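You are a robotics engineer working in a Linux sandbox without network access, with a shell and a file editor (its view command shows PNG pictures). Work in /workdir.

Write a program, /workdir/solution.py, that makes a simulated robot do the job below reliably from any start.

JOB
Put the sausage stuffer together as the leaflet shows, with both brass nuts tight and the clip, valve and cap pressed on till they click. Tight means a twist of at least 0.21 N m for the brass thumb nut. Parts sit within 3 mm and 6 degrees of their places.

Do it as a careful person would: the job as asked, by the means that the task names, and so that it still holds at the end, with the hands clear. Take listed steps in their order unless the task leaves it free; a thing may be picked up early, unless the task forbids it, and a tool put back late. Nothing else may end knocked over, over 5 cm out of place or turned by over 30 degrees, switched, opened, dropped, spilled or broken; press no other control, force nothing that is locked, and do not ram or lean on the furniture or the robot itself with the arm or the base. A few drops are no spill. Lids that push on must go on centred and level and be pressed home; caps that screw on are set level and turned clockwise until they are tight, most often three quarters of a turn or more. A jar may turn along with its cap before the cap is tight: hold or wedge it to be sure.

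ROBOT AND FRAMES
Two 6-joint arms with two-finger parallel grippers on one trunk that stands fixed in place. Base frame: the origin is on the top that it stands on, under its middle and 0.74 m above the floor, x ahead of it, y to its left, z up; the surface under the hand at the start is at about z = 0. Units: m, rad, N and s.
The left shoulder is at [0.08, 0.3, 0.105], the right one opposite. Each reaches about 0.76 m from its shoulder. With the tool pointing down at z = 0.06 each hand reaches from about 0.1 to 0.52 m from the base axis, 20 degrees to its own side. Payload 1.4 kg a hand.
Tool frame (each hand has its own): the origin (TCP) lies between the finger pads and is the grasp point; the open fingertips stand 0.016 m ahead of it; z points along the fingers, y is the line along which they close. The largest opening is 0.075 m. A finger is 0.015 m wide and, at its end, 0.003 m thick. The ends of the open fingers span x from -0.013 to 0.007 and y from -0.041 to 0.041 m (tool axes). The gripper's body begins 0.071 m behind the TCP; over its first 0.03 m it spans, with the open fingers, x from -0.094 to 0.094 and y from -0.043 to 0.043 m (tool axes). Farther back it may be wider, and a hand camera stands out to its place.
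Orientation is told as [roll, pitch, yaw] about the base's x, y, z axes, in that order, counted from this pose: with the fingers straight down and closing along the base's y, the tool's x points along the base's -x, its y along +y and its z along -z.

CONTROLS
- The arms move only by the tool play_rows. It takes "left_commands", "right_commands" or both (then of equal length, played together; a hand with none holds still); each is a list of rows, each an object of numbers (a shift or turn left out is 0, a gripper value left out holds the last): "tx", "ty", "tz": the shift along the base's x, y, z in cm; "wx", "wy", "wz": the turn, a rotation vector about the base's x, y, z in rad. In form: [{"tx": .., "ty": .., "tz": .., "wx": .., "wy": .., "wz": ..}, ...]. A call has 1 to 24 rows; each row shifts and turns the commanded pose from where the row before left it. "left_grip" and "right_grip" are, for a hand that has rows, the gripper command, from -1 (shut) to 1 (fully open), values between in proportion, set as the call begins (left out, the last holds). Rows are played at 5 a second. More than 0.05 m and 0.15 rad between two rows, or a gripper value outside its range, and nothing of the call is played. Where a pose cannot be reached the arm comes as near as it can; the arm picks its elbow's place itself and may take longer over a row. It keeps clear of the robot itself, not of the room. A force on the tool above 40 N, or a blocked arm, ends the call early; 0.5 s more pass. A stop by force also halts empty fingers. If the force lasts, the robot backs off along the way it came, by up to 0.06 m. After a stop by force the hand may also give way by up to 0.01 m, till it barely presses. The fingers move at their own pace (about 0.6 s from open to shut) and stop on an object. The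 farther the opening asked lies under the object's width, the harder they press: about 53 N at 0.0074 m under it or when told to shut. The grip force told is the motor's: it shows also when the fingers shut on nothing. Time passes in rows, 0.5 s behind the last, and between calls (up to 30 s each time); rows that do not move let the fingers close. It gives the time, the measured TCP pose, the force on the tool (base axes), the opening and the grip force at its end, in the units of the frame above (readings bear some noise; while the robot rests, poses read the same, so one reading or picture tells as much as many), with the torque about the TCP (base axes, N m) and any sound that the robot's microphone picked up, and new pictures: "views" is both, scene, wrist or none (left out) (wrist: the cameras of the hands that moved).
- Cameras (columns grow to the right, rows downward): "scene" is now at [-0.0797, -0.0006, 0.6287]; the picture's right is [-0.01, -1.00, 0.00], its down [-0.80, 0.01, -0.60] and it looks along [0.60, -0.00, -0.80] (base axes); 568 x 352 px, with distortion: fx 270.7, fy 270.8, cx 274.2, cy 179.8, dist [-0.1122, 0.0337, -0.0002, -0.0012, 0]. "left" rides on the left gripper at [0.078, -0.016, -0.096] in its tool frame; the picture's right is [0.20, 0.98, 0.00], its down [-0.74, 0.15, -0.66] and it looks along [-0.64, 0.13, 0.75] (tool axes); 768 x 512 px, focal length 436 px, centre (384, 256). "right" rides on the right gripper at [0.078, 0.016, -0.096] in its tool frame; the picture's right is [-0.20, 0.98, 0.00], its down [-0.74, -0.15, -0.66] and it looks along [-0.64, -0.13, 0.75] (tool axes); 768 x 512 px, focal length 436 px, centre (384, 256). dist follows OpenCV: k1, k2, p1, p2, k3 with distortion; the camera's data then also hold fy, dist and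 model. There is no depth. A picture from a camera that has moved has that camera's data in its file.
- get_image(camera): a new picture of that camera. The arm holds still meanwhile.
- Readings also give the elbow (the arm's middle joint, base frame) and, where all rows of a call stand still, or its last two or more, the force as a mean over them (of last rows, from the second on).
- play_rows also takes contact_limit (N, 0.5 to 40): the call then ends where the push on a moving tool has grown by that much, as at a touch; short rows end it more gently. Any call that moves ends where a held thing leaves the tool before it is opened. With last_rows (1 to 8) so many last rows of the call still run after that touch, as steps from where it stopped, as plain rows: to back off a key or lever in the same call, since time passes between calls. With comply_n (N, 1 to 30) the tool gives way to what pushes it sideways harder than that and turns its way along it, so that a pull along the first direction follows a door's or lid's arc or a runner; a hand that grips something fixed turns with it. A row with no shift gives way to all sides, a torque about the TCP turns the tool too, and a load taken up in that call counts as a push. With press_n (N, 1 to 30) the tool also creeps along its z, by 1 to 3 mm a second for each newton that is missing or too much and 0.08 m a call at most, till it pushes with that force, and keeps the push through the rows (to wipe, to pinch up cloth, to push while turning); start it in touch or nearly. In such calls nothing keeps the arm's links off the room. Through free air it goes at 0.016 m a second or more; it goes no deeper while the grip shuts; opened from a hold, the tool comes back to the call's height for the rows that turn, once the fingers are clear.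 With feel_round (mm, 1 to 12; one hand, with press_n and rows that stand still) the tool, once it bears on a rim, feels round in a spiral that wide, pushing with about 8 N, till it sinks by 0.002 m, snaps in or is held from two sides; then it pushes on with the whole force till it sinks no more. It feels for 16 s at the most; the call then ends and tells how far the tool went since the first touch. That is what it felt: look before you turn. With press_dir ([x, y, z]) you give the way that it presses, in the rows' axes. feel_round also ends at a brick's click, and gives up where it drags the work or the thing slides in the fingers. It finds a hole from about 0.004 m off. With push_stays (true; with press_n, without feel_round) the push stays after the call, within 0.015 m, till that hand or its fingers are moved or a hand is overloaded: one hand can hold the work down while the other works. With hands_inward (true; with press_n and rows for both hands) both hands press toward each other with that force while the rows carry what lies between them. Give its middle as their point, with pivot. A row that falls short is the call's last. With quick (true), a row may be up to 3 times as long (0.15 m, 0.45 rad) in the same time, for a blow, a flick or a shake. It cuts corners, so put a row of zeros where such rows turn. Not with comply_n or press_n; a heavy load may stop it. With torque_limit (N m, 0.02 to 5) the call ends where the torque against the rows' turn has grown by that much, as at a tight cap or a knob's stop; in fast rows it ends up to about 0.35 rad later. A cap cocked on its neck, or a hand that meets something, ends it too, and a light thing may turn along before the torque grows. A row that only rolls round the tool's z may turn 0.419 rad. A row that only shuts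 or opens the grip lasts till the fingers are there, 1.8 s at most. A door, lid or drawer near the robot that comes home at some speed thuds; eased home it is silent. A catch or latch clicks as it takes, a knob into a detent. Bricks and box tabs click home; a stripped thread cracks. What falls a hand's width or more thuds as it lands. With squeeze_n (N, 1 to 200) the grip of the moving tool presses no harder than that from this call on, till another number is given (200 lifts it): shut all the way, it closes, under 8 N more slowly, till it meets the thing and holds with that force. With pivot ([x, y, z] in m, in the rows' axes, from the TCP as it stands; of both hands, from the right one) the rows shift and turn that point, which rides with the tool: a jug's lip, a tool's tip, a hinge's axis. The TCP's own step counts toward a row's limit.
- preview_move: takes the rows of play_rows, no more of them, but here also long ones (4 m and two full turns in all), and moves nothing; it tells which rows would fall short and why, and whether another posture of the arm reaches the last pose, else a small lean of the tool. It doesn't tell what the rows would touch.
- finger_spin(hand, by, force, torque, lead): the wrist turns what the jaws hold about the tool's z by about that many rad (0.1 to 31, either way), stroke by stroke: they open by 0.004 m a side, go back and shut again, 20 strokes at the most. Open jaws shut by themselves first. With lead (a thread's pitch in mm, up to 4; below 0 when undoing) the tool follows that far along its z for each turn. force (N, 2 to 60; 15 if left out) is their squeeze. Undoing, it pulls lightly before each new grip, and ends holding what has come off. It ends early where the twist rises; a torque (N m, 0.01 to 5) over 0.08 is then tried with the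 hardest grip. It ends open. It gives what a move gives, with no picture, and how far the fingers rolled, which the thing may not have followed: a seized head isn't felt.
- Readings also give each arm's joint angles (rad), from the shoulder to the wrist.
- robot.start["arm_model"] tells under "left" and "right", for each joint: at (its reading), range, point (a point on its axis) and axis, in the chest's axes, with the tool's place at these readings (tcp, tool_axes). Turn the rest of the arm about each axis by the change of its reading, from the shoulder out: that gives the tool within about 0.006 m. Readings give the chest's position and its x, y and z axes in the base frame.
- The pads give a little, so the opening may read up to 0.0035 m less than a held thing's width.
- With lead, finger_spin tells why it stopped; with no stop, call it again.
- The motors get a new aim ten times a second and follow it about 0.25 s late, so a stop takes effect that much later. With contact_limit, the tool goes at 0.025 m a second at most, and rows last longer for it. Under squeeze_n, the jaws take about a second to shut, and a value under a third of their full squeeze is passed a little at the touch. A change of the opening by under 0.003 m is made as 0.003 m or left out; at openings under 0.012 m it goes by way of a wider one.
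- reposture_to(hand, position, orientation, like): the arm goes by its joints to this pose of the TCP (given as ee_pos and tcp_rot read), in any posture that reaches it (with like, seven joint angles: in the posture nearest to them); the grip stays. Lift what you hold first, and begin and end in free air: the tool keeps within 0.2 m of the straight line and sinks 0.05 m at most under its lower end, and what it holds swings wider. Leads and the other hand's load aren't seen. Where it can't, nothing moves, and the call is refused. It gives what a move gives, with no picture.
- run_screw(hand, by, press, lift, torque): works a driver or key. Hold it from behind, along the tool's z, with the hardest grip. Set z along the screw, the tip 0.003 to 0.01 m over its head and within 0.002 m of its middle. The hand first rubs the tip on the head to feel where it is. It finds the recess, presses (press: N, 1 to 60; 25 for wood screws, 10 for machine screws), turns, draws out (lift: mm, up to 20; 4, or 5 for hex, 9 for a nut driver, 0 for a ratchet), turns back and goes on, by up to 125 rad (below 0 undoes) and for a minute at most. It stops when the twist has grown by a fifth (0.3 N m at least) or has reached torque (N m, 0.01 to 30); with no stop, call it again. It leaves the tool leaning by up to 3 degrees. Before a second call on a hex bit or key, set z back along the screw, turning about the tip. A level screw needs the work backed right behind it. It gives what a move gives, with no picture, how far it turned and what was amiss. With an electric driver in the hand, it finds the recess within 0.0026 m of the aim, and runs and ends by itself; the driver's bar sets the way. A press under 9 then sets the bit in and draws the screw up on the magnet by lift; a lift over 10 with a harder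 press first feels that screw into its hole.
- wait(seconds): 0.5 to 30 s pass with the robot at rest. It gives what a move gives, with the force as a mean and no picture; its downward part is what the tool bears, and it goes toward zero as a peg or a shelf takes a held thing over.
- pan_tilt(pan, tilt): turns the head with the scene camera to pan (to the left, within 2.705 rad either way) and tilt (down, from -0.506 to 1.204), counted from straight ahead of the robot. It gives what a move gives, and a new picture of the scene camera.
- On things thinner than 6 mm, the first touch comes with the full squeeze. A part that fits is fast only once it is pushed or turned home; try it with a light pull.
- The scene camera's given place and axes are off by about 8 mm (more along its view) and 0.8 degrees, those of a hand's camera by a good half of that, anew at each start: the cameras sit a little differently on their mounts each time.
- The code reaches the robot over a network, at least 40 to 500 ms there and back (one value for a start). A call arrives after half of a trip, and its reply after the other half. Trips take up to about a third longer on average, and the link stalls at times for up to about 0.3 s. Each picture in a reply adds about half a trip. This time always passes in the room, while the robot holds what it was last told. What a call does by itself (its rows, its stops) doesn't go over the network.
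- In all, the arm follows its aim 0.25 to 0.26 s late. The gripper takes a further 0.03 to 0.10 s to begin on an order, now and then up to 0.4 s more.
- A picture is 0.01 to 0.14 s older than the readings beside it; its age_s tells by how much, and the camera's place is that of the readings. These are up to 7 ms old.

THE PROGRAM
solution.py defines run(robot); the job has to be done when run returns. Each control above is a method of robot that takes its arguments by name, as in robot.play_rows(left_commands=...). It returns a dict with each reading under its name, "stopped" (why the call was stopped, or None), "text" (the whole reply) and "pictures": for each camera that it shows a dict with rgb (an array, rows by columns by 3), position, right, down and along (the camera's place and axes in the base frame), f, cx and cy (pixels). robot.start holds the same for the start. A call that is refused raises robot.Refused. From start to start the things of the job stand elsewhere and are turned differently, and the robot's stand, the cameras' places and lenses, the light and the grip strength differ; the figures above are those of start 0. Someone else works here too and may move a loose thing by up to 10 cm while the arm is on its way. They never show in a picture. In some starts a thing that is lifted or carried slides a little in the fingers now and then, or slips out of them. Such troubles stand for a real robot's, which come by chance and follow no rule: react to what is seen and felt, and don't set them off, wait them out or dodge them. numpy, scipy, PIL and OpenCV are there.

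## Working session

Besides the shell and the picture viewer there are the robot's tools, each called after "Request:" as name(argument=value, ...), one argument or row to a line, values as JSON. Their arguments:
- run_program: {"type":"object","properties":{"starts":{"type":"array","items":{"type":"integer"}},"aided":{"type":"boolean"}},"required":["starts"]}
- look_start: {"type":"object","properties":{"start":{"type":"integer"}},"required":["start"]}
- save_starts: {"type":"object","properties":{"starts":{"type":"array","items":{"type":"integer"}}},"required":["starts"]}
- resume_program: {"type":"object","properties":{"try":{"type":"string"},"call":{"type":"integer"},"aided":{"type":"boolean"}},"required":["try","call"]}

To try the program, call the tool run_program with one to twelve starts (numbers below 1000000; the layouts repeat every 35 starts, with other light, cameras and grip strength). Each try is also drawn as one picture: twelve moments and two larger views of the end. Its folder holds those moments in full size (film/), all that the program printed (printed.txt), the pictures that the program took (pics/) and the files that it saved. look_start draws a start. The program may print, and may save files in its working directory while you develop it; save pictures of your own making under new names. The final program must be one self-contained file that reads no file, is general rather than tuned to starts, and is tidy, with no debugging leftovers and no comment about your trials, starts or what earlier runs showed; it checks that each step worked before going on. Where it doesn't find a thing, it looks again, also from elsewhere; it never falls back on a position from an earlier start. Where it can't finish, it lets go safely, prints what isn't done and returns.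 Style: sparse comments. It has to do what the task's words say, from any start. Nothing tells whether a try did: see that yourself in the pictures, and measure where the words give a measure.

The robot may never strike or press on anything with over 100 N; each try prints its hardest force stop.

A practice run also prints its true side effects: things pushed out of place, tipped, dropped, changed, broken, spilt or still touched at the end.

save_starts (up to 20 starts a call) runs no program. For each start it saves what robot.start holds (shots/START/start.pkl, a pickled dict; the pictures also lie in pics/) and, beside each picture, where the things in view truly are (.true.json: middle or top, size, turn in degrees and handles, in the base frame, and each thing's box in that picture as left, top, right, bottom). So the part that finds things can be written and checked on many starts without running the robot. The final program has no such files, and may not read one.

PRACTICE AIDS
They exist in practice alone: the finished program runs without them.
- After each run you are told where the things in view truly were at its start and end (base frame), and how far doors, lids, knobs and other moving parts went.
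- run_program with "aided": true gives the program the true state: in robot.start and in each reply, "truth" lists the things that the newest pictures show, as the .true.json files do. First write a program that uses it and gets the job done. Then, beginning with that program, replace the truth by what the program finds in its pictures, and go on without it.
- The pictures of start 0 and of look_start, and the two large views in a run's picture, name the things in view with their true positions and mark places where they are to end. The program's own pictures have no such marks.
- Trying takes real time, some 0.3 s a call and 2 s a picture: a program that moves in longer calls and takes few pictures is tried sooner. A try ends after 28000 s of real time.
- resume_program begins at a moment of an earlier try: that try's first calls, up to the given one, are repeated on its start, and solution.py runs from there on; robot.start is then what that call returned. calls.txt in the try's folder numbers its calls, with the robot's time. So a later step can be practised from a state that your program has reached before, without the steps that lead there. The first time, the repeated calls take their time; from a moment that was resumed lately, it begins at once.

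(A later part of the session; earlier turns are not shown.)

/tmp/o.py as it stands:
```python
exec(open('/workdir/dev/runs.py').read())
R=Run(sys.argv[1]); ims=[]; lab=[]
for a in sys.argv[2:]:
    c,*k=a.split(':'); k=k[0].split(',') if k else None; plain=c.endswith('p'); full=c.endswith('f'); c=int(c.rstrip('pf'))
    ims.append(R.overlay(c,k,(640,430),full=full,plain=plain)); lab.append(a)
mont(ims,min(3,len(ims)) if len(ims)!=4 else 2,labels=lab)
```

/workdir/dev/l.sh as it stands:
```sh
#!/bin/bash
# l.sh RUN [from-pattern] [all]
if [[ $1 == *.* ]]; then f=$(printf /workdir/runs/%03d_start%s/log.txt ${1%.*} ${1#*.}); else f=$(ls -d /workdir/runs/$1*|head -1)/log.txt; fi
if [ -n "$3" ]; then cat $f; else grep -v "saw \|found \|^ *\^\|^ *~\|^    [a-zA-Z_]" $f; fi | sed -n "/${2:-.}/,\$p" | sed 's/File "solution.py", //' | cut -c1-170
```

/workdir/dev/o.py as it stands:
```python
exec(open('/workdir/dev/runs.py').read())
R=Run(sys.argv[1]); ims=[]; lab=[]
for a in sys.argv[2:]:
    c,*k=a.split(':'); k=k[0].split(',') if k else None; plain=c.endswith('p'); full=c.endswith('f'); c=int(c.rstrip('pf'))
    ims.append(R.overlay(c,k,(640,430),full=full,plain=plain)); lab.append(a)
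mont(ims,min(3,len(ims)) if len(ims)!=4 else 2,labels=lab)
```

```bash
cd /workdir && cat src/f_vision.py
```

```text
# ---------------------------------------------------------------- pictures

# Each material's mean and deviation in (red - green, green - blue, brightness), as logarithms relative to the table
PALETTE = {RED: ((0.7, -0.11, -0.15), (0.12, 0.05, 0.3)), STEEL: ((-0.14, -0.14, 0.2), (0.05, 0.05, 0.4)),
           MEAT: ((0.24, -0.12, 0), (0.11, 0.04, 0.33)), WHITE: ((-0.18, -0.165, 0.58), (0.035, 0.04, 0.3)),
           BLUE: ((-0.42, -0.55, -0.12), (0.18, 0.15, 0.3)), BRASS: ((0.11, 0.75, -0.3), (0.09, 0.22, 0.42)),
           BLACK: ((-0.11, -0.13, -0.75), (0.07, 0.08, 0.28)), WOOD: ((0.02, 0.13, 0.38), (0.04, 0.06, 0.22)),
           PAPER: ((-0.17, -0.15, 0.4), (0.04, 0.045, 0.3)), TABLE: ((0.01, 0.01, -0.1), (0.04, 0.045, 0.27))}
TABLE_TONE = np.log([113, 87, 64])
BINS, PAD = 8, 70


def tint(tones):
    red, green, blue = np.moveaxis(tones, -1, 0)
    return np.stack([red - green, green - blue, (red + green + blue) / 3], -1)


class Picture:
    def __init__(self, data, table_tone=None):
        self.rgb = np.ascontiguousarray(data['rgb'], np.uint8)
        u, _, vt = np.linalg.svd(np.array([data['right'], data['down'], data['along']]).T)
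        self.told = pose(data['position'], u @ vt)
        self.size = np.array(self.rgb.shape[1::-1])
        self.f, self.c = data['f'], np.array([data['cx'], data['cy']]) - 0.5
        self.valid, self.coarseness = np.ones(self.rgb.shape[:2], np.uint8), 1
        if data.get('dist') is not None:
            K = np.array([[self.f, 0, self.c[0]], [0, data.get('fy', self.f), self.c[1]], [0, 0, 1]])
            self.f, self.size, self.coarseness = self.f * 2, np.array([1300, 800]), 2
            self.c = (self.size - 1) / 2
            ideal = np.array([[self.f, 0, self.c[0]], [0, self.f, self.c[1]], [0, 0, 1]])
            maps = cv2.initUndistortRectifyMap(K, np.asarray(data['dist'], float), None, ideal,
                                               tuple(self.size), cv2.CV_32FC1)
            self.rgb = cv2.remap(self.rgb, *maps, cv2.INTER_CUBIC, borderMode=cv2.BORDER_REPLICATE)
            self.valid = cv2.remap(self.valid, *maps, cv2.INTER_NEAREST)
        self.valid[:4] = self.valid[-4:] = self.valid[:, :4] = self.valid[:, -4:] = 0
        self.smooth = cv2.GaussianBlur(self.rgb.astype(np.float32), (0, 0), 0.7)
        self.tones = np.log(self.smooth + 10)
        self.table_tone = self.find_table_tone() if table_tone is None else table_tone

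    def find_table_tone(self):
        ground = np.stack(np.meshgrid(np.linspace(0.05, 0.58, 120), np.linspace(-0.45, 0.45, 200), 0), -1)
        pixels = self.project(apply(inv(self.told), ground.reshape(-1, 3)))
        tones, tone = self.at(self.tones, pixels[self.contains(pixels)]), TABLE_TONE
        for width in (0.15, 0.1, 0.07, 0.05, 0.05, 0.05):
            weight = np.exp(-((tint(tones - tone) / (width, width, 6 * width)) ** 2).sum(1) / 2) + 1e-9
            tone = weight @ tones / weight.sum() if len(tones) else tone
        return tone

    def project(self, points):
        return points[..., :2] / np.maximum(points[..., 2:], 1e-3) * self.f + self.c

    def rays(self, pixels):
        pixels = np.asarray(pixels, float)
        return np.concatenate([(pixels - self.c) / self.f, np.ones_like(pixels[..., :1])], -1)

    def at(self, image, pixels):
        index = np.clip(np.round(pixels), 0, self.size - 1).astype(int)
        return image[index[..., 1], index[..., 0]]

    def contains(self, pixels):
        return self.at(self.valid, pixels) > 0

    def pixel_motion(self, T, points):
        """Pixels that points of a body move by, for each component of the body's twist."""
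        p = apply(T, points)
        z = np.maximum(p[:, 2], 0.02)[:, None, None]
        g = self.f / z * (T[:2, :3] - p[:, :2, None] / z * T[2, :3])
        return np.concatenate([g, np.cross(points[:, None], g)], -1)

    def discs(self, centres, radii):
        mask, ahead = np.zeros(self.size[::-1] // 2, np.uint8), centres[:, 2] > radii
        for centre, radius in zip(centres[ahead], radii[ahead]):
            size = self.f * radius * norm(centre) / centre[2] ** 2
            cv2.circle(mask, np.round(self.project(centre) / 2).astype(int).tolist(), int(size / 2) + 1, 1, -1)
        return mask > 0

    def silhouette(self, mesh, T, colours=None):
        mask = np.zeros(self.size[::-1] // 2, np.uint8)
        corners = apply(T, mesh.quads if colours is None else mesh.quads[np.isin(mesh.colours, colours)])
        corners = corners[(corners[..., 2] > 0.01).all(1)]
        for quad in np.round(self.project(corners) / 2 - 0.25).astype(np.int32):
            cv2.fillConvexPoly(mask, quad, 1)
        return cv2.dilate(mask, np.ones((3, 3))) > 0

    def half_size_index(self, points):
        x, y = np.moveaxis(np.clip(self.project(points) // 2, 0, self.size // 2 - 1).astype(int), -1, 0)
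        return y, x

    def material_at(self, material, points):
        return self.materials[(material, *self.half_size_index(points))]

    def blank(self, mask):
        """Stops the colours under a half-size mask from speaking for anything."""
        self.cues[BINS:, PAD:-PAD, PAD:-PAD][:, mask] = 0.1

    def materials(self):
        """For each material, how well each pixel's colour speaks for it; at half size."""
        colour = tint(cv2.resize(self.tones, tuple(self.size // 2), interpolation=cv2.INTER_AREA) - self.table_tone)
        odds = np.array([(1 + (((colour - mean) / width) ** 2).sum(-1) / 6) ** -4.5 / np.prod(width)
                         for mean, width in (PALETTE[k] for k in range(HOLE))], np.float32)
        odds[TABLE] *= 4
        pale = odds[[STEEL, WHITE, PAPER]].max(0)
        rivals = odds.sum(0) - odds[[STEEL, WHITE, PAPER]].sum(0) + pale + 1
        odds[STEEL] = pale
        odds[[WHITE, PAPER]] *= 2
        return np.minimum(odds / rivals, 1)

    def cues(self):
        """Half-size, padded maps of steps in tone by their direction, then those of the materials."""
        gx, gy = (cv2.Sobel(self.tones, -1, *order) / 8 for order in ((1, 0), (0, 1)))
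        xx, xy, yy = ((a * b).sum(2) for a, b in ((gx, gx), (gx, gy), (gy, gy)))
        maps = []
        for angle in np.arange(BINS) * 2 * np.pi / BINS:
            g = np.maximum(1.5 * ((xx - yy) * np.float32(np.cos(angle)) + 2 * xy * np.float32(np.sin(angle)))
                           - 0.5 * (xx + yy), 0)
            g = cv2.dilate(g / (g + 0.002), np.ones((3, 3)))
            maps.append(cv2.GaussianBlur(cv2.resize(g, tuple(self.size // 2), interpolation=cv2.INTER_AREA), (0, 0), 0.8))
        return np.pad(np.r_[maps, self.materials], ((0, 0), (PAD, PAD), (PAD, PAD)), constant_values=0.3)


def hidden(points, blockers, slack=1.5 * MM):
    """Which points in a camera's frame lie behind one of the (mesh, pose) blockers."""
    behind = np.zeros(len(points), bool)
    for mesh, T in blockers:
        behind |= mesh.first_hit(T, points / points[:, 2:]) < points[:, 2] - slack
    return behind


class Edges:
    """Sample points on the lines that one body shows in a picture."""

    def __init__(self, picture, mesh, T, blockers, anywhere=False):
        spacing = np.clip(picture.f * mesh.radius / max(norm(apply(T, mesh.centre)), 0.05) / 20, 2, 7)
        index = mesh.outline(inv(T)[:3, 3])
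        ends = apply(T, mesh.ends[index])
        length = np.minimum(norm(np.diff(picture.project(ends), axis=1)[:, 0]), 1200)
        count = np.where((ends[..., 2] > 0.02).all(1), np.maximum(np.round(length / spacing), 1), 0).astype(int)
        k = np.repeat(np.arange(len(index)), count)
        t = (np.arange(len(k)) - np.repeat(np.cumsum(count) - count, count) + 0.5) / count[k]
        p = ends[k, 0] + (ends[k, 1] - ends[k, 0]) * t[:, None]
        keep = picture.contains(picture.project(p)) | anywhere
        k, p = k[keep], p[keep]
        normal = unit(np.cross(ends[k, 0], ends[k, 1])[:, :2])
        aside = np.c_[normal, np.zeros(len(p))] * p[:, 2:] / picture.f
        behind_itself = hidden(np.r_[p + 0.4 * aside, p - 0.4 * aside], [(mesh, T)]).reshape(2, -1).all(0)
        keep = ~behind_itself & ~hidden(np.r_[p + 2.5 * aside, p - 2.5 * aside], blockers).reshape(2, -1).any(0)
        self.points, self.normal, self.pixels = apply(inv(T), p[keep]), normal[keep], picture.project(p[keep])
        self.length = (length[k] / count[k])[keep]
        self.length /= self.crowding(spacing)

    def crowding(self, spacing):
        """How many lines run through each sample, so that coinciding ones count once."""
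        i, j = cKDTree(self.pixels).query_pairs(2.5 * spacing, output_type='ndarray').T
        i, j = np.r_[i, j], np.r_[j, i]
        d = self.pixels[i] - self.pixels[j]
        nearness = np.exp(-((d / spacing) ** 2).sum(1) / 2 - ((d * self.normal[i]).sum(1) / 1.2) ** 2 / 2)
        total = self.length + np.bincount(i, nearness * self.length[j], len(self.length))
        return np.maximum(total / (2.5 * spacing), 1)

    def search(self, picture, reach):
        """Finds the strongest steps in tone along each sample's normal."""
        along = self.normal[:, ::-1] * [1, -1]
        s = np.arange(-reach - 1.5, reach + 1.6, 0.5)
        across = self.pixels[:, None] + s[:, None] * self.normal[:, None]
        tones = sum(cv2.remap(picture.smooth, (across + o * along[:, None]).astype(np.float32), None, cv2.INTER_LINEAR,
                              borderMode=cv2.BORDER_REPLICATE) for o in (-1.5, 0, 1.5)) / 3
        slope = tones[:, 2:] - tones[:, :-2]
        grey = slope.mean(2, keepdims=True)
        g = np.sqrt(grey[..., 0] ** 2 + 2.0 * ((slope - grey) ** 2).sum(2))
        left, mid, right = g[:, :-2], g[:, 1:-1], g[:, 2:]
        peak = np.where((mid > left) & (mid >= right), mid, 0) / (tones[:, 2:-2].mean(2) + 25)
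        best = np.argsort(-peak, 1)[:, :4]
        left, mid, right, self.strength = (np.take_along_axis(v, best, 1) for v in (left, mid, right, peak))
        offset = s[2:-2][best] + 0.25 * (left - right) / np.minimum(left - 2 * mid + right, -1e-9) * (self.strength > 0)
        self.found = offset + (self.pixels * self.normal).sum(1)[:, None]

    def residuals(self, picture, T, scale):
        """Distance of each sample to its likeliest step, and how far to trust it."""
        r = self.found - (picture.project(apply(T, self.points)) * self.normal).sum(1)[:, None]
        trust = self.strength ** 2 / (self.strength ** 2 + 0.03 ** 2) / (1 + (r / scale) ** 2) ** 2
        best = np.argmax(trust * np.sqrt(self.strength), 1)[:, None]
        return np.take_along_axis(r, best, 1)[:, 0], np.take_along_axis(trust, best, 1)[:, 0]


def showing_patches(picture, shape, T, blockers):
    """Surface points in view, with their material and the pixels that each covers."""
    points, normals, colours = shape.patches
    p = apply(T, points)
    facing = -(normals @ T[:3, :3].T * unit(p)).sum(1)
    k = np.flatnonzero((facing > 0.15) & (colours != HOLE) & (p[:, 2] > 0.02) & picture.contains(picture.project(p)))
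    k = k[~hidden(p[k], [(shape.mesh, T), *blockers])]
    return points[k], colours[k], facing[k] * (picture.f * shape.mesh.radius / 12 / p[k, 2]) ** 2


def even_draw(weights, count):
    return np.searchsorted(np.cumsum(weights), (np.arange(count) + 0.5) / count * weights.sum())


class Template:
    """A body's edges and colours as a list of lookups in a picture's cue maps."""

    def __init__(self, picture, shape, T, blockers, count=120):
        edges = Edges(picture, shape.mesh, T, blockers)
        patches, colours, areas = showing_patches(picture, shape, T, blockers)
        self.usable = edges.length.sum() > 25 and len(patches) > 3
        if self.usable:
            e, c = even_draw(edges.length, count), even_draw(areas * np.where(colours == STEEL, 0.3, 1), count // 2)
            bins = np.round(np.arctan2(edges.normal[e, 1], edges.normal[e, 0]) / np.pi * BINS).astype(int) % BINS
            self.points, self.maps = np.r_[edges.points[e], patches[c]], np.r_[bins, BINS + colours[c]]

    def scores(self, picture, T, reach):
        """The match at each shift by two pixels, up to reach such steps either way."""
        spots = np.round(picture.project(apply(T, self.points)) / 2 - 0.25).astype(int) + PAD - reach
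        spots = np.clip(spots, 0, picture.size // 2 + 2 * PAD - 2 * reach - 1)
        return sum(picture.cues[m, y:y + 2 * reach + 1, x:x + 2 * reach + 1]
                   for m, (x, y) in zip(self.maps, spots)) / len(spots)


class Sighting:
    """A body's pose in a camera's frame, fitted to its edges from a first guess and under a prior."""

    def __init__(self, picture, shape, prior, covariance, blockers, start, reach):
        self.T, self.merit = start, -1.0
        self.support = self.colour = self.length = self.surprise = self.latitude = 0.0
        firmness = inv(covariance + spread(0.02, 0.02))
        for reach in [r for r in (10, 6) if r <= reach] + [3.5, 2.5]:
            edges = Edges(picture, shape.mesh, self.T, blockers)
            if edges.length.sum() < 25:
                return
            edges.search(picture, reach)
            for _ in range(4):
                r, trust = edges.residuals(picture, self.T, 0.4 * reach)
                J = np.einsum('ni,nij->nj', edges.normal, picture.pixel_motion(self.T, edges.points))
                J[:, 5] *= not shape.round
                weighted = J.T * trust * edges.length / 4
                information, pull = weighted @ J, weighted @ r
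                error = twist_between(prior, self.T)
                self.T = self.T @ nudge(np.linalg.solve(information + firmness, pull - firmness @ error))
        self.edges, self.length = edges, edges.length.sum()
        self.support = trust @ edges.length / self.length
        self.surprise = error @ firmness @ error
        damping = inv(np.eye(6) + information @ self.model_error(picture, shape, edges))
        self.information, self.pull = damping @ information, damping @ (pull + information @ error)
        patches, colours, areas = showing_patches(picture, shape, self.T, blockers)
        if len(patches):
            areas = areas * np.where(colours == STEEL, 0.3, 1)
            self.colour = picture.material_at(colours, apply(self.T, patches)) @ areas / areas.sum()
        self.merit = self.support + 0.3 * self.colour - 0.004 * self.surprise

    @property
    def evidence(self):
        return self.length * (self.support + 0.2 * self.colour - 0.3) - 0.5 * self.surprise

    def model_error(self, picture, shape, edges):
        """What no number of edge samples averages out; blur mostly falsifies the distance."""
        middle = edges.points.mean(0)
        sight = middle - inv(self.T)[:3, 3]
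        pixel, size = norm(sight) / picture.f, max(norm(edges.points - middle).mean(), 3 * MM)
        bias = shape.glare + 0.2 * pixel
        error = np.diag(np.r_[[0.4 * shape.glare + 0.2 * pixel] * 3, [bias / size] * 3] ** 2)
        error[:3, :3] += np.outer(sight, sight) * (bias / size) ** 2
        lever = adjoint(pose(middle))
        return lever @ error @ lever.T


def sight(picture, shape, prior, covariance, blockers):
    """Searches a picture for a body within the uncertainty of its pose; None if it is out of view."""
    template = Template(picture, shape, prior, blockers)
    if not template.usable:
        return None
    motion = picture.pixel_motion(prior, template.points)
    if shape.round:
        motion[..., 5] = 0

    def blur(C):
        return np.sqrt(np.einsum('nij,jk,nik->n', motion, C, motion).mean())

    starts, width = [prior], blur(covariance)
    if width > 2.5:
        shift = motion.mean(0)
        shift_covariance = shift @ covariance @ shift.T + np.eye(2)
        gain = covariance @ shift.T @ inv(shift_covariance)
        rest = covariance - gain @ shift @ covariance
        reach = int(min(1.7 * np.sqrt(np.linalg.eigvalsh(shift_covariance)[1]) + 2, PAD - 5))
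        shifts = 2.0 * np.stack(np.meshgrid(*[np.arange(-reach, reach + 1)] * 2), -1)
        penalty = 0.004 * np.einsum('yxi,ij,yxj->yx', shifts, inv(shift_covariance), shifts)
        rng, found, seeds, scale = np.random.default_rng(0), [], np.zeros((1, 6)), 1
        while not found or scale * blur(rest) > 1.5:
            draws = rng.multivariate_normal(np.zeros(6), rest, int(min(2 * blur(rest) ** 2 + 1, 80)), 'ignore')
            draws[0] = 0
            for draw in scale * draws + np.resize(seeds, draws.shape):
                draw[5] *= not shape.round
                scores = template.scores(picture, prior @ nudge(draw), reach) - penalty
                found.append((scores.max(), draw, gain @ shifts.reshape(-1, 2)[scores.argmax()]))
            found.sort(key=lambda item: -item[0])
            seeds, scale = np.array([draw for _, draw, _ in found[:5]]), scale / 2
        starts = [prior @ nudge(draw + twist) for _, draw, twist in found[:3]]
    reach = 10 if width > 12 else 6 if width > 1.2 else 0
    best = max((Sighting(picture, shape, prior, covariance, blockers, start, reach) for start in starts),
               key=lambda seen: seen.merit)
    best.latitude = np.clip((width - 4) / 10, 0, 1)
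    return best
```

```bash
cd /workdir && dev/l.sh 29.0 "= horn" | head -70; echo ------; dev/l.sh 29.4 "= barrel" | head -70
```

```text
#178 370s ===== horn
#179 370s move horn left True
#187 387s pick horn [-0.2 0.1 0.2 | -0.1 -0.1 -0.1] opening 41.00
#189 390s pick horn [-0.3 0.3 0.4 | -0.1 -0.1 -0.0] opening 41.00
#192 395s at grasp [ 0.93 -0.65  0.08]
#193 396s width 18.90 21
#194 398s    reply: stopped in row 6 (left hand): the held thing left the tool; the commanded pose is now the measured one
#195 399s TROUBLE the horn did not come up: stopped in row 6 (left hand): the held thing left the tool; the commanded pose is now the measured one
#195 399s LOST horn
#198 403s search [0.38 0.4  0.  ] left
#199 403s       cand horn sup 0.82 col 0.74 len 355 sur 0.2 shown 0.74 apart 0.99 [384.78 370.53  11.72]
#199 403s FOUND horn [384.65 370.56  11.89] sup 0.82 col 0.74 len 355 sur 0.2 0
#201 408s inspect horn left
#202 408s move horn left True
#206 415s pick horn [-0.0 0.1 0.2 | 0.1 -0.1 0.1] opening 26.00
#208 418s pick horn [-0.2 0.3 0.7 | 0.2 -0.1 0.1] opening 26.00
#210 422s at grasp [ 0.11 -0.52  0.65]
#211 422s width 14.60 16
#219 435s put down [-0.14 -0.04 -0.1 ]
#224 442s move horn left False
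#229 453s pick horn [0.1 0.1 0.1 | -0.1 -0.2 0.0] opening 41.00
#231 456s pick horn [-0.2 -0.4 0.1 | -0.1 -0.3 -0.1] opening 41.00
#233 460s at grasp [-0.44 -0.05 -0.86]
#234 460s width 18.60 21
#248 483s look horn [0.7 0.8 39.7 | 0.1 -0.1 -0.0]
#251 486s look horn [0.9 0.5 38.5 | 0.1 -0.1 -0.0]
#252 489s    reply: stopped in row 7 (left hand): the force on the tool changed by as much as was asked
#255 490s look horn [1.4 0.9 35.6 | 0.2 -0.3 0.0]
#255 490s probe True in by -1.60
#258 492s look horn [0.1 1.0 41.3 | 0.2 -0.2 -0.2]
#261 495s look horn [-0.2 0.3 36.1 | 0.2 0.1 -0.1]
#262 498s    reply: stopped in row 6 (left hand): the force on the tool changed by as much as was asked
#265 498s look horn [1.1 0.1 32.2 | -0.1 -0.3 0.0]
#265 498s probe True in by 1.84
#268 501s look horn [-0.8 0.2 43.0 | -0.1 -0.1 -0.1]
#271 504s look horn [-1.7 1.0 34.5 | 0.3 0.3 0.1]
#272 506s    reply: stopped in row 7 (left hand): the force on the tool changed by as much as was asked
#275 507s look horn [-0.7 0.3 35.7 | 0.3 -0.3 0.1]
#275 507s probe True in by -1.66
#276 526s    reply: the left tool went since the first touch: [0.0004, -0.0003, -0.0019]
#278 526s       MISSED horn sup 0.88 col 0.63 len 94 sur 28.5  
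#279 526s look horn [-0.8 2.6 35.0 | 6.5 -2.0 0.9]
#279 526s felt [-0.8 2.6 35.0 | 6.5 -2.0 0.9]
#283 531s look horn [-1.6 1.1 39.1 | -0.2 1.2 -0.3]
#286 533s look horn [0.1 -0.6 37.0 | -0.3 0.1 -0.3]
#289 537s look horn [0.3 -1.1 32.9 | -0.3 -0.2 -0.2]
#289 537s probe False in by 1.14
#292 539s look horn [1.0 -0.1 41.6 | 0.1 -0.4 -0.2]
#295 542s look horn [-0.2 0.6 34.8 | 0.1 0.3 -0.1]
#296 545s    reply: stopped in row 5 (left hand): the force on the tool changed by as much as was asked
#299 545s look horn [1.1 -0.7 34.1 | -0.1 -0.1 0.2]
#299 545s probe True in by -0.10
#302 548s look horn [-0.6 0.7 39.6 | 0.1 0.2 0.0]
#305 550s look horn [-0.6 -0.2 38.3 | 0.1 0.0 -0.0]
#306 553s    reply: stopped in row 6 (left hand): the force on the tool changed by as much as was asked
#309 554s look horn [-1.5 -0.2 32.6 | 0.1 -0.1 -0.2]
#309 554s probe True in by 1.45
#310 568s    reply: the left tool went since the first touch: [0.0012, 0.0021, -0.0326] / stopped in row 3 (left hand): it sank and bears again, or is held from two sides
#313 568s look horn [-0.9 1.3 0.8 | -0.3 0.4 0.0]
#313 568s felt [-0.9 1.3 0.8 | -0.3 0.4 0.0]
#316 571s look horn [-0.9 1.4 -0.2 | 0.4 0.1 0.2]
#316 571s slid False
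#320 576s look horn [-0.5 1.1 -0.2 | -0.0 -0.2 -0.4]
#320 576s ===== clip
#322 579s move clip left False
#331 600s pick clip [-0.6 0.1 0.1 | -0.0 0.0 -0.0] opening 66.00
#333 603s pick clip [-0.4 0.0 0.1 | 0.0 0.1 0.1] opening 66.00
#335 607s at grasp [-0.22  0.04  0.21]
#336 609s width 51.00 52
#344 622s       MISSED board sup 0.40 col 0.62 len 509 sur 9.6  
------
#130 343s ===== barrel
#131 343s move barrel left False
#137 358s pick barrel [0.7 0.2 -0.3 | 0.4 0.0 1.0] opening 22.20
#139 364s pick barrel [0.7 0.1 -0.3 | 0.4 0.0 0.9] opening 22.20
#141 369s at grasp [-0.89  0.11  0.44]
#142 370s width 3.50 2.20
#156 396s look barrel [-0.2 0.0 19.9 | 0.1 -0.2 0.1]
#159 400s look barrel [-0.2 -0.2 17.7 | 0.0 -0.1 0.2]
#160 404s    reply: stopped in row 3 (left hand): the force on the tool changed by as much as was asked
#163 405s look barrel [-3.9 -5.9 12.9 | -0.8 0.5 0.3]
#163 405s probe True in by -1.00
#167 410s look barrel [0.7 0.5 21.9 | 0.2 -0.3 0.1]
#170 414s look barrel [0.1 -0.2 12.3 | -0.1 0.1 0.3]
#173 418s look barrel [0.6 0.0 4.1 | -0.1 0.1 0.2]
#173 418s probe False in by 7.91
#176 422s look barrel [0.2 -0.5 0.1 | 0.0 -0.0 0.2]
#176 422s slid False
#180 429s look barrel [0.0 -0.4 -0.7 | -0.0 -0.1 0.0]
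#180 429s ===== horn
#181 429s move horn left False
#188 447s pick horn [0.5 0.1 -0.3 | 0.0 -0.1 0.0] opening 31.00
#190 451s pick horn [0.1 0.2 0.1 | 0.1 -0.2 0.0] opening 31.00
#193 457s at grasp [ 0.59 -0.21  0.08]
#194 458s width 17.90 21
#207 482s       MISSED frame sup 0.73 col 0.69 len 2012 sur 43.5  
#207 482s       MISSED rod sup 0.29 col 0.75 len 402 sur 1.9  
#207 482s       MISSED cap sup 0.71 col 0.70 len 217 sur 28.1  
#207 482s       MISSED board sup 0.38 col 0.55 len 643 sur 2.4  
#208 482s look horn [-0.4 -0.5 40.3 | -0.1 -0.0 -0.5]
#210 486s       MISSED frame sup 0.41 col 0.75 len 1851 sur 12.0  
#210 486s       MISSED rod sup 0.25 col 0.74 len 391 sur 0.4  
#210 486s       MISSED cap sup 0.17 col 0.66 len 234 sur 0.2  
#210 486s       MISSED board sup 0.37 col 0.56 len 640 sur 1.0  
#211 486s look horn [0.5 -0.2 37.6 | -0.2 -0.0 -0.2]
#213 491s       MISSED pan sup 0.36 col 0.84 len 705 sur 10.1  
#213 491s       MISSED horn sup 0.34 col 0.62 len 780 sur 16.2  
#214 491s look horn [1.4 2.7 33.6 | 7.3 -0.3 0.4]
#214 491s probe False in by 0.28
#217 496s look horn [-0.5 1.4 41.3 | 0.6 -0.4 -0.1]
#219 499s       MISSED pan sup 0.23 col 0.86 len 589 sur 3.7  
#220 499s look horn [-0.2 0.8 37.2 | 0.1 0.1 -0.1]
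#221 504s    reply: stopped in row 6 (left hand): the force on the tool changed by as much as was asked
#224 505s look horn [-0.1 0.4 31.2 | 2.6 0.1 -0.0]
#224 505s probe True in by 2.75
#225 510s    reply: stopped in row 12 (left hand): the force on the tool changed by as much as was asked
#228 511s look horn [-0.5 0.4 3.7 | 1.0 0.2 -0.1]
#228 511s slid True
#231 515s look horn [-0.3 1.1 3.5 | 0.8 0.0 -0.1]
#231 515s slid False
#234 521s look horn [-2.7 -0.8 41.3 | -0.2 0.6 0.4]
#237 525s look horn [0.1 -0.9 35.3 | -0.1 0.0 -0.0]
#238 529s    reply: stopped in row 5 (left hand): the force on the tool changed by as much as was asked
#241 530s look horn [-0.1 -0.3 33.2 | 0.3 0.1 -0.2]
#241 530s probe True in by 0.79
#245 535s look horn [-0.8 -0.2 41.3 | -0.1 -0.2 -0.1]
#248 539s look horn [0.5 -0.4 35.4 | -0.2 -0.1 -0.1]
#249 543s    reply: stopped in row 5 (left hand): the force on the tool changed by as much as was asked
#252 544s look horn [1.0 0.1 34.0 | 1.4 0.1 -0.2]
#252 544s probe True in by -0.01
#255 547s look horn [-1.1 0.6 41.7 | 0.1 -0.0 0.2]
#258 551s look horn [0.3 0.6 35.4 | 0.0 0.1 0.0]
#259 555s    reply: stopped in row 5 (left hand): the force on the tool changed by as much as was asked
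#262 556s look horn [4.2 6.1 43.3 | 11.6 2.5 -0.5]
#262 556s probe True in by -9.52
#263 577s    reply: the left tool went since the first touch: [0.0003, -0.0002, -0.0001]
#266 578s look horn [1.9 4.8 38.6 | 22.3 12.1 2.1]
#266 578s felt [1.9 4.8 38.6 | 22.3 12.1 2.1]
#270 584s look horn [-0.3 -6.1 41.0 | -2.6 -6.3 1.8]
#273 588s look horn [-4.9 -5.0 40.5 | -1.1 -1.6 -0.1]
#274 592s    reply: stopped in row 4 (left hand): the force on the tool changed by as much as was asked
```

```bash
cd /workdir && cat > dev/probes.py <<'E'
"""probes.py RUN : probes per step and start (f = felt, t = trouble)"""
import sys,glob,re,collections
rows=collections.defaultdict(dict); starts=[]
for d in sorted(glob.glob('/workdir/runs/%03d_start*'%int(sys.argv[1])),key=lambda d:int(d.split('start')[1])):
    s=d.split('start')[1]; starts.append(s); step=None
    for l in open(d+'/log.txt'):
        if '=====' in l: step=l.split('=====')[1].strip(); rows[step][s]=[0,0,0,0]
        elif step:
            for k,w in enumerate((' probe ',' felt ','TROUBLE',' move ')): rows[step][s][k]+=w in l
print(' '*10,*['%-7s'%s for s in starts])
for step,r in rows.items(): print('%-10s'%step,*['%-7s'%('%d%s%s%s'%(r[s][0],'f'*min(r[s][1],2),'t'*min(r[s][2],2),'m%d'%r[s][3] if r[s][3]>1 else '') if s in r else '-') for s in starts])
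E
python3 dev/probes.py 29; dev/l.sh 29.0 "#344" | head -40 | cut -c1-140
```

```text
           0       1       2       3       4       5       6       7       8       9       10      11     
drip pan   3f      2       1       1       3       1       1       2       3       2       1tm2    3      
barrel     1       2       2       5f      2       1       1tm2    1       0t      7fftm2  2       1      
horn       6fftm3  5       3fm3    1ttm4   6ftt    1       1       2       1ttm4   1       1       2tm2   
clip       0tt     1       1m2     0ttm6   -       2       1       1       3f      9ffm3   3       1tm2   
piston     -       2       1       -       -       1       1m2     1m2     1       2       1       1      
valve      -       1       3m2     -       -       3fm2    2tm3    0tt     3ttm3   3m2     2m2     1m2    
yoke       -       1m2     1       -       -       1       3ttm3   -       1m2     2       2       1      
first nut  -       3fm2    1       -       -       3f      1ttm3   -       3       1       1m2     2      
second nut -       1       1       -       -       2       2       -       3f      1       2       3      
rod        -       2       1       -       -       1       5m3     -       2       4ttm7   3f      2tm2   
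cap        -       1tm2    1m2     -       -       1       1       -       2tm3    -       1       1      
crank      -       1       1m2     -       -       1m2     3ttm3   -       1m2     -       1       1m2    
#344 622s       MISSED board sup 0.40 col 0.62 len 509 sur 9.6  
#344 622s TROUBLE the clip does not show in the hand
#344 622s TROUBLE a pose is out of reach
#344 622s TROUBLE a pose is out of reach
#344 622s TROUBLE a pose is out of reach
#344 622s TROUBLE a pose is out of reach
#344 622s TROUBLE a pose is out of reach
#344 622s Traceback (most recent call last):
  line 2794, in run
  line 2614, in run
  line 2761, in do_step
  line 2596, in do_step
  line 2565, in advance
  line 2556, in clear_hands
  line 1084, in glide
  line 1065, in follow
  line 1073, in steer
  line 975, in within_limits
<run_path>.Trouble: a pose is out of reach
```

```bash
cd /workdir && dev/l.sh 29.8 "= barrel" all | awk '{n=substr($1,2)+0} n<=240' | cut -c1-150 | head -70; echo -----; dev/l.sh 29.8 "= valve" all | awk '{n=substr($1,2)+0} n<=490' | cut -c1-150 | head -50; python3 dev/slide.py 29.6 29.8
```

```text
#140 338s ===== barrel
#141 338s move barrel left False
#149 359s       saw barrel sup 0.77 col 0.82 len 1333 sur 23.0  [0.7 -0.0 -0.0 | -0.0 0.0 0.8]
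#149 359s pick barrel [1.1 -0.8 -0.6 | -0.5 0.0 -0.7] opening 30.20
#151 362s       saw barrel sup 0.77 col 0.74 len 1709 sur 13.9  [-0.1 0.0 -0.0 | -0.0 -0.0 0.4]
#151 362s pick barrel [1.3 -0.8 -0.7 | -0.7 0.0 -1.1] opening 30.20
#153 366s at grasp [ 0.37 -0.33  0.19]
#154 367s width 3.40 2.20
#156 369s       saw barrel sup 0.72 col 0.64 len 1936 sur 5.6  [-1.5 0.7 0.1 | -0.0 -0.3 1.0]
#161 380s       saw barrel sup 0.73 col 0.65 len 1938 sur 0.3  [-0.2 0.1 -0.1 | 0.0 -0.0 -0.1]
#165 388s    reply: stopped in row 3 (left hand): the held thing left the tool; the commanded pose is now the measured one
#167 391s TROUBLE the barrel has slipped out
#167 391s LOST barrel
#168 391s       cand barrel sup 0.33 col 0.31 len 288 sur 0.7 shown 0.77 apart 1.00 [537.22 -24.71  47.5 ]
#168 391s       cand barrel sup 0.45 col 0.53 len 415 sur 0.6 shown 0.77 apart 1.00 [421.87 152.41  59.09]
#168 391s FOUND barrel [420.09 151.94  61.12] sup 0.45 col 0.53 len 415 sur 0.6 0
#172 402s inspect barrel left
#173 402s       saw barrel sup 0.66 col 0.72 len 1898 sur 4.5  [-0.8 2.3 -1.3 | -0.1 0.0 0.6]
#176 414s inspect barrel left
#177 414s       saw barrel sup 0.74 col 0.80 len 1688 sur 11.2  [0.3 -1.0 1.9 | 0.2 0.1 -0.1]
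#177 414s ===== horn
#178 414s move horn left True
#182 426s       saw horn sup 0.88 col 0.97 len 606 sur 1.5  [-0.5 -0.3 0.0 | -0.0 0.0 0.2]
#182 426s pick horn [-0.0 -0.0 -0.0 | 0.1 0.0 -0.3] opening 26.00
#184 430s       saw horn sup 0.80 col 0.56 len 771 sur 2.9  [0.5 -0.2 0.1 | 0.0 -0.0 -0.1]
#184 430s pick horn [0.2 -0.5 -0.0 | 0.1 -0.0 -0.2] opening 26.00
#188 436s at grasp [ 0.06 -0.11  0.03]
#189 437s width 14.30 16
#191 439s       saw horn sup 0.84 col 0.54 len 329 sur 14.4  [0.2 1.9 -1.9 | -3.4 -0.2 -0.7]
#195 449s       saw horn sup 0.88 col 0.59 len 333 sur 1.5  [-0.2 -0.1 0.5 | -0.2 -0.5 0.2]
#198 454s put down [-0.1  -0.27  0.12]
#201 458s       saw horn sup 0.83 col 0.79 len 761 sur 1.0  [0.7 -0.2 0.2 | 0.2 -0.1 -0.0]
#202 458s move horn left True
#207 469s       saw horn sup 0.85 col 0.86 len 598 sur 6.1  [-1.5 -0.1 -0.2 | -0.2 -0.0 -0.1]
#207 469s pick horn [-0.0 -1.6 0.0 | 0.0 -0.2 0.1] opening 36.00
#209 472s       saw horn sup 0.80 col 0.67 len 822 sur 2.3  [-0.2 -0.4 -0.1 | -0.2 -0.0 0.0]
#209 472s pick horn [-0.4 -1.7 0.1 | -0.0 -0.4 0.0] opening 36.00
#212 478s at grasp [ 0.48 -0.37 -0.08]
#213 479s width 14.90 16
#215 481s       saw horn sup 0.78 col 0.55 len 794 sur 0.6  [0.0 0.2 0.0 | 0.0 -0.1 0.3]
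#218 485s       saw horn sup 0.75 col 0.46 len 801 sur 0.0  [0.0 0.0 0.0 | -0.0 0.0 -0.0]
#223 492s    reply: stopped in row 2 (left hand): the force on the tool changed by as much as was asked
#224 492s put down [-0.95 -0.91  5.79]
#225 494s TROUBLE something is in the way of the horn
#230 505s       MISSED horn sup 0.24 col 0.51 len 790 sur 16.7  
#231 505s       MISSED horn sup 0.39 col 0.54 len 770 sur 1.4  
#231 505s TROUBLE the horn does not show in the hand
#235 515s       MISSED horn sup 0.38 col 0.60 len 789 sur 0.8  
#236 515s       saw horn sup 0.79 col 0.60 len 789 sur 0.6 LOOSE [-0.7 1.6 -6.6 | 0.6 0.4 1.2]
#238 522s put down [ 0.64 -0.4  -0.6 ]
-----
#428 789s ===== valve
#429 789s move valve right True
#435 814s       saw valve sup 0.55 col 0.86 len 217 sur 0.3  [0.2 -0.0 -0.0 | -0.0 0.1 -0.0]
#435 814s pick valve [-0.2 0.5 0.0 | -0.0 -0.0 -0.1] opening 21.00
#437 818s       saw valve sup 0.48 col 0.84 len 259 sur 0.7  [-0.2 -0.0 -0.0 | 0.0 0.0 -0.0]
#437 818s pick valve [-0.3 0.5 0.1 | -0.0 -0.0 -0.2] opening 21.00
#440 823s at grasp [ 0.91 -0.06 -0.25]
#441 824s width 13.00 14
#443 826s       saw valve sup 0.51 col 0.58 len 203 sur 2.1  [-0.1 -0.1 -0.1 | 1.5 0.2 0.0]
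#446 831s       saw valve sup 0.56 col 0.63 len 204 sur 1.5  [-0.0 -0.3 0.3 | 0.3 -0.2 0.0]
#451 838s    reply: stopped in row 5 (right hand): the force on the tool changed by as much as was asked
#452 839s put down [ 1.01 10.83  2.67]
#453 840s TROUBLE something is in the way of the valve
#458 852s       saw valve sup 0.63 col 0.77 len 204 sur 0.5  [-0.0 -0.3 0.2 | -0.3 -0.1 -0.0]
#462 857s    reply: stopped in row 2 (right hand): the force on the tool passed its limit at 47 N (the readings are from after the stop); the commande
#464 859s    reply: stopped in row 4 (right hand): the force on the tool changed by as much as was asked
#465 860s put down [ 3.62  5.74 18.46]
#466 861s TROUBLE something is in the way of the valve
#471 873s       saw valve sup 0.67 col 0.48 len 200 sur 1.8  [-0.1 -0.4 0.5 | -0.3 0.1 0.0]
#475 879s put down [-0.09  0.38  0.05]
#478 883s       saw valve sup 0.63 col 0.76 len 245 sur 0.5  [-0.1 -0.0 0.3 | 0.0 -0.1 0.0]
#481 887s inspect valve right
#482 887s       saw valve sup 0.64 col 0.58 len 205 sur 0.8  [0.0 -0.0 -0.0 | -0.0 0.1 -0.0]
#482 887s move valve left True
#489 911s       saw valve sup 0.68 col 0.85 len 149 sur 0.4  [-0.2 0.0 -0.3 | -0.0 0.1 -0.0]
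#489 911s pick valve [-0.2 0.0 0.0 | -0.0 0.0 -0.2] opening 21.00
29.6 #214 barrel est(1 0 2|1°) resid(1 1 0); #524 yoke est(0 0 0|0°) resid(14 0 20); #580 yoke est(-0 -0 0|0°) resid(4 -0 5); #595 yoke est(-0 -2 0|0°) resid(-4 0 -6); #638 rod est(6 0 2|0°) resid(-6 0 -1); #1023 rod est(3 -0 -1|2°) resid(-3 -1 -0)
29.8 #191 horn est(-2 0 -2|3°) resid(-1 0 -2); #230 horn est(0 0 -0|0°) resid(3 1 6); #236 horn est(3 0 7|1°) resid(-3 -0 -7); #289 horn est(-0 -0 1|9°) resid(1 -3 -3); #845 nut est(0 1 -1|9°) resid(0 -1 0)
```

```bash
cd /workdir && cat dev/c.py; python3 dev/c.py 29.8 right 444 476 | cut -c1-200; python3 dev/o.py 29.8 446f 458f 471f
```

```text
exec(open('/workdir/dev/runs.py').read())
R=Run(sys.argv[1]); n=sys.argv[2]
for c in range(int(sys.argv[3]),int(sys.argv[4])+1):
    name,kw,r=R.byc[c]
    if name=='get_image' : print(c,'img',kw['camera']); continue
    if n+'_joint angles' not in r: print(c,name); continue
    print(c,name[:6],[(k[0],len(v)) for k,v in kw.items() if 'commands' in k],{k:v for k,v in kw.items() if np.isscalar(v)},np.array(r[n+'_joint angles']),(np.array(r[n+'_ee_pos'])*1e3).round(1),'F',np.array(r[n+'_ft_force']),'T',np.array(r[n+'_ft_torque']),'S' if r['stopped'] else '')
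444 preview_move
445 play_r [('r', 18)] {} [0.55 0.06 0.   2.05 1.   1.75 1.63] [ 300.3 -139.5   50.4] F [3.8 0.9 0.9] T [0.02 0.09 0.06] 
446 img right
447 play_r [('r', 5)] {} [0.56 0.12 0.   2.08 0.91 1.77 1.64] [ 307.  -134.7   26.8] F [ 0.1 -0.5  1.6] T [0.04 0.08 0.07] 
448 play_r [('r', 3)] {} [0.56 0.13 0.   2.07 0.93 1.77 1.65] [ 305.8 -133.5   27.9] F [-0.5 -0.9  0.3] T [ 0.01 -0.05  0.06] 
449 play_r [('r', 3)] {} [0.55 0.13 0.   2.07 0.93 1.76 1.64] [ 305.8 -135.    27.3] F [-1.5  0.4  1.3] T [-0.01 -0.07 -0.02] 
450 play_r [('r', 3)] {} [0.56 0.13 0.   2.07 0.93 1.76 1.64] [ 305.4 -134.6   27.1] F [-1.1 -0.6  1.1] T [ 0.04 -0.02  0.  ] 
451 play_r [('r', 5)] {'contact_limit': 8} [0.56 0.13 0.   2.09 0.9  1.77 1.64] [ 303.  -134.8   20.6] F [ 0.  -0.8  1.6] T [-0.02  0.06  0.02] S
452 repost [] {'hand': 'right'} [0.59 0.16 0.   2.04 0.92 1.78 1.65] [ 305.2 -123.3   23.2] F [-3.  -2.6 -0.3] T [0.05 0.01 0.06] 
453 play_r [('r', 5)] {} [0.62 0.16 0.   1.93 1.06 1.78 1.65] [ 305.3 -113.6   51.2] F [ 0.4  0.3 -2.8] T [ 0.07 -0.05  0.04] 
454 play_r [('r', 8)] {'contact_limit': 12} [0.65 0.16 0.   1.81 1.17 1.79 1.65] [ 306.  -105.4   78.5] F [ 0.  -0.5 -2.6] T [ 0.05  0.01 -0.02] 
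455 preview_move
456 play_r [('r', 24)] {} [-0.16  0.15  0.    1.85  1.08  1.78  1.42] [ 372.4 -341.3   71.9] F [ 3.7 -0.3  0.9] T [ 0.    0.04 -0.05] 
457 play_r [('r', 6)] {} [-0.21  0.17  0.    1.93  0.98  1.78  1.39] [ 370.3 -356.8   47.8] F [-0.7  0.9  2.1] T [-0.04  0.03 -0.05] 
458 img right
459 play_r [('r', 4)] {} [-0.22  0.18  0.    1.98  0.92  1.75  1.36] [ 365.9 -355.    34.1] F [-0.7  0.  25.9] T [-0.02  0.37 -0.05] 
460 play_r [('r', 3)] {} [-0.23  0.18  0.    1.98  0.91  1.74  1.36] [ 366.4 -355.8   32.9] F [-4.8  1.3 34.1] T [0.03 0.35 0.04] 
461 play_r [('r', 3)] {} [-0.23  0.19  0.    1.98  0.92  1.74  1.37] [ 367.5 -355.8   32.2] F [-5.   0.9 39.1] T [0.04 0.42 0.03] 
462 play_r [('r', 3)] {} [-0.23  0.17  0.    1.97  0.92  1.74  1.37] [ 370.1 -355.5   38.9] F [-2.6  1.3 17.8] T [-0.02  0.2  -0.02] S
463 repost [] {'hand': 'right'} [-0.22  0.17  0.    1.97  0.92  1.74  1.37] [ 370.6 -354.2   38.7] F [-1.2 -1.1 22.6] T [0.07 0.36 0.02] 
464 play_r [('r', 9)] {'contact_limit': 8} [-0.22  0.17  0.    1.97  0.92  1.74  1.37] [ 370.4 -354.    39.2] F [-2.1 -0.2 15.9] T [-0.06  0.1   0.  ] S
465 repost [] {'hand': 'right'} [-0.22  0.17  0.    1.97  0.92  1.74  1.37] [ 370.8 -353.4   38.6] F [ 0.  -1.6 23.8] T [0.08 0.32 0.04] 
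466 play_r [('r', 5)] {} [-0.21  0.16  0.    1.91  0.98  1.75  1.37] [ 376.  -355.2   55.7] F [ 0.  -0.6 -2.6] T [ 0.05 -0.03  0.01] 
467 play_r [('r', 8)] {'contact_limit': 12} [-0.21  0.15  0.    1.83  1.07  1.75  1.37] [ 378.5 -356.    78.4] F [ 1.7  0.  -1.8] T [ 0.02 -0.06  0.03] 
468 preview_move
469 play_r [('r', 24)] {} [ 0.61  0.45  0.    1.38  1.17  1.46 -0.45] [375.8 -82.3  95. ] F [-5.3 -3.1 -1.6] T [-0.03 -0.09 -0.06] 
470 play_r [('r', 11)] {} [ 0.76  0.54  0.    1.43  1.01  1.42 -0.76] [361.4 -18.   48.3] F [-0.3 -0.7  1.4] T [0.02 0.07 0.04] 
471 img right
472 play_r [('r', 4)] {} [ 0.76  0.56  0.    1.48  0.95  1.41 -0.76] [360.8 -18.6  26.9] F [-0.7  0.5  1.6] T [-0.1  -0.01 -0.06] 
473 play_r [('r', 3)] {} [ 0.75  0.56  0.    1.49  0.94  1.4  -0.77] [361.1 -19.1  26.5] F [ 3.4  3.3 -0.3] T [-0.04  0.03 -0.05] 
474 play_r [('r', 3)] {} [ 0.76  0.55  0.    1.49  0.94  1.41 -0.77] [361.7 -17.6  28.2] F [-0.1  0.4 -2.1] T [-0.02  0.06  0.  ] 
475 play_r [('r', 5)] {'contact_limit': 8} [ 0.76  0.56  0.    1.5   0.92  1.41 -0.77] [362.2 -18.5  22.3] F [-0.1 -1.5  1.9] T [-0.07 -0.01 -0.05] 
476 play_r [('r', 1)] {'squeeze_n': 200, 'right_grip': np.float64(-0.22666666666666668)} [ 0.76  0.56  0.    1.5   0.91  1.41 -0.77] [362.6 -18.7  22.2] F [-0.1 -0.3  2.2] T [-0.09  0.01 -0.02] 
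```

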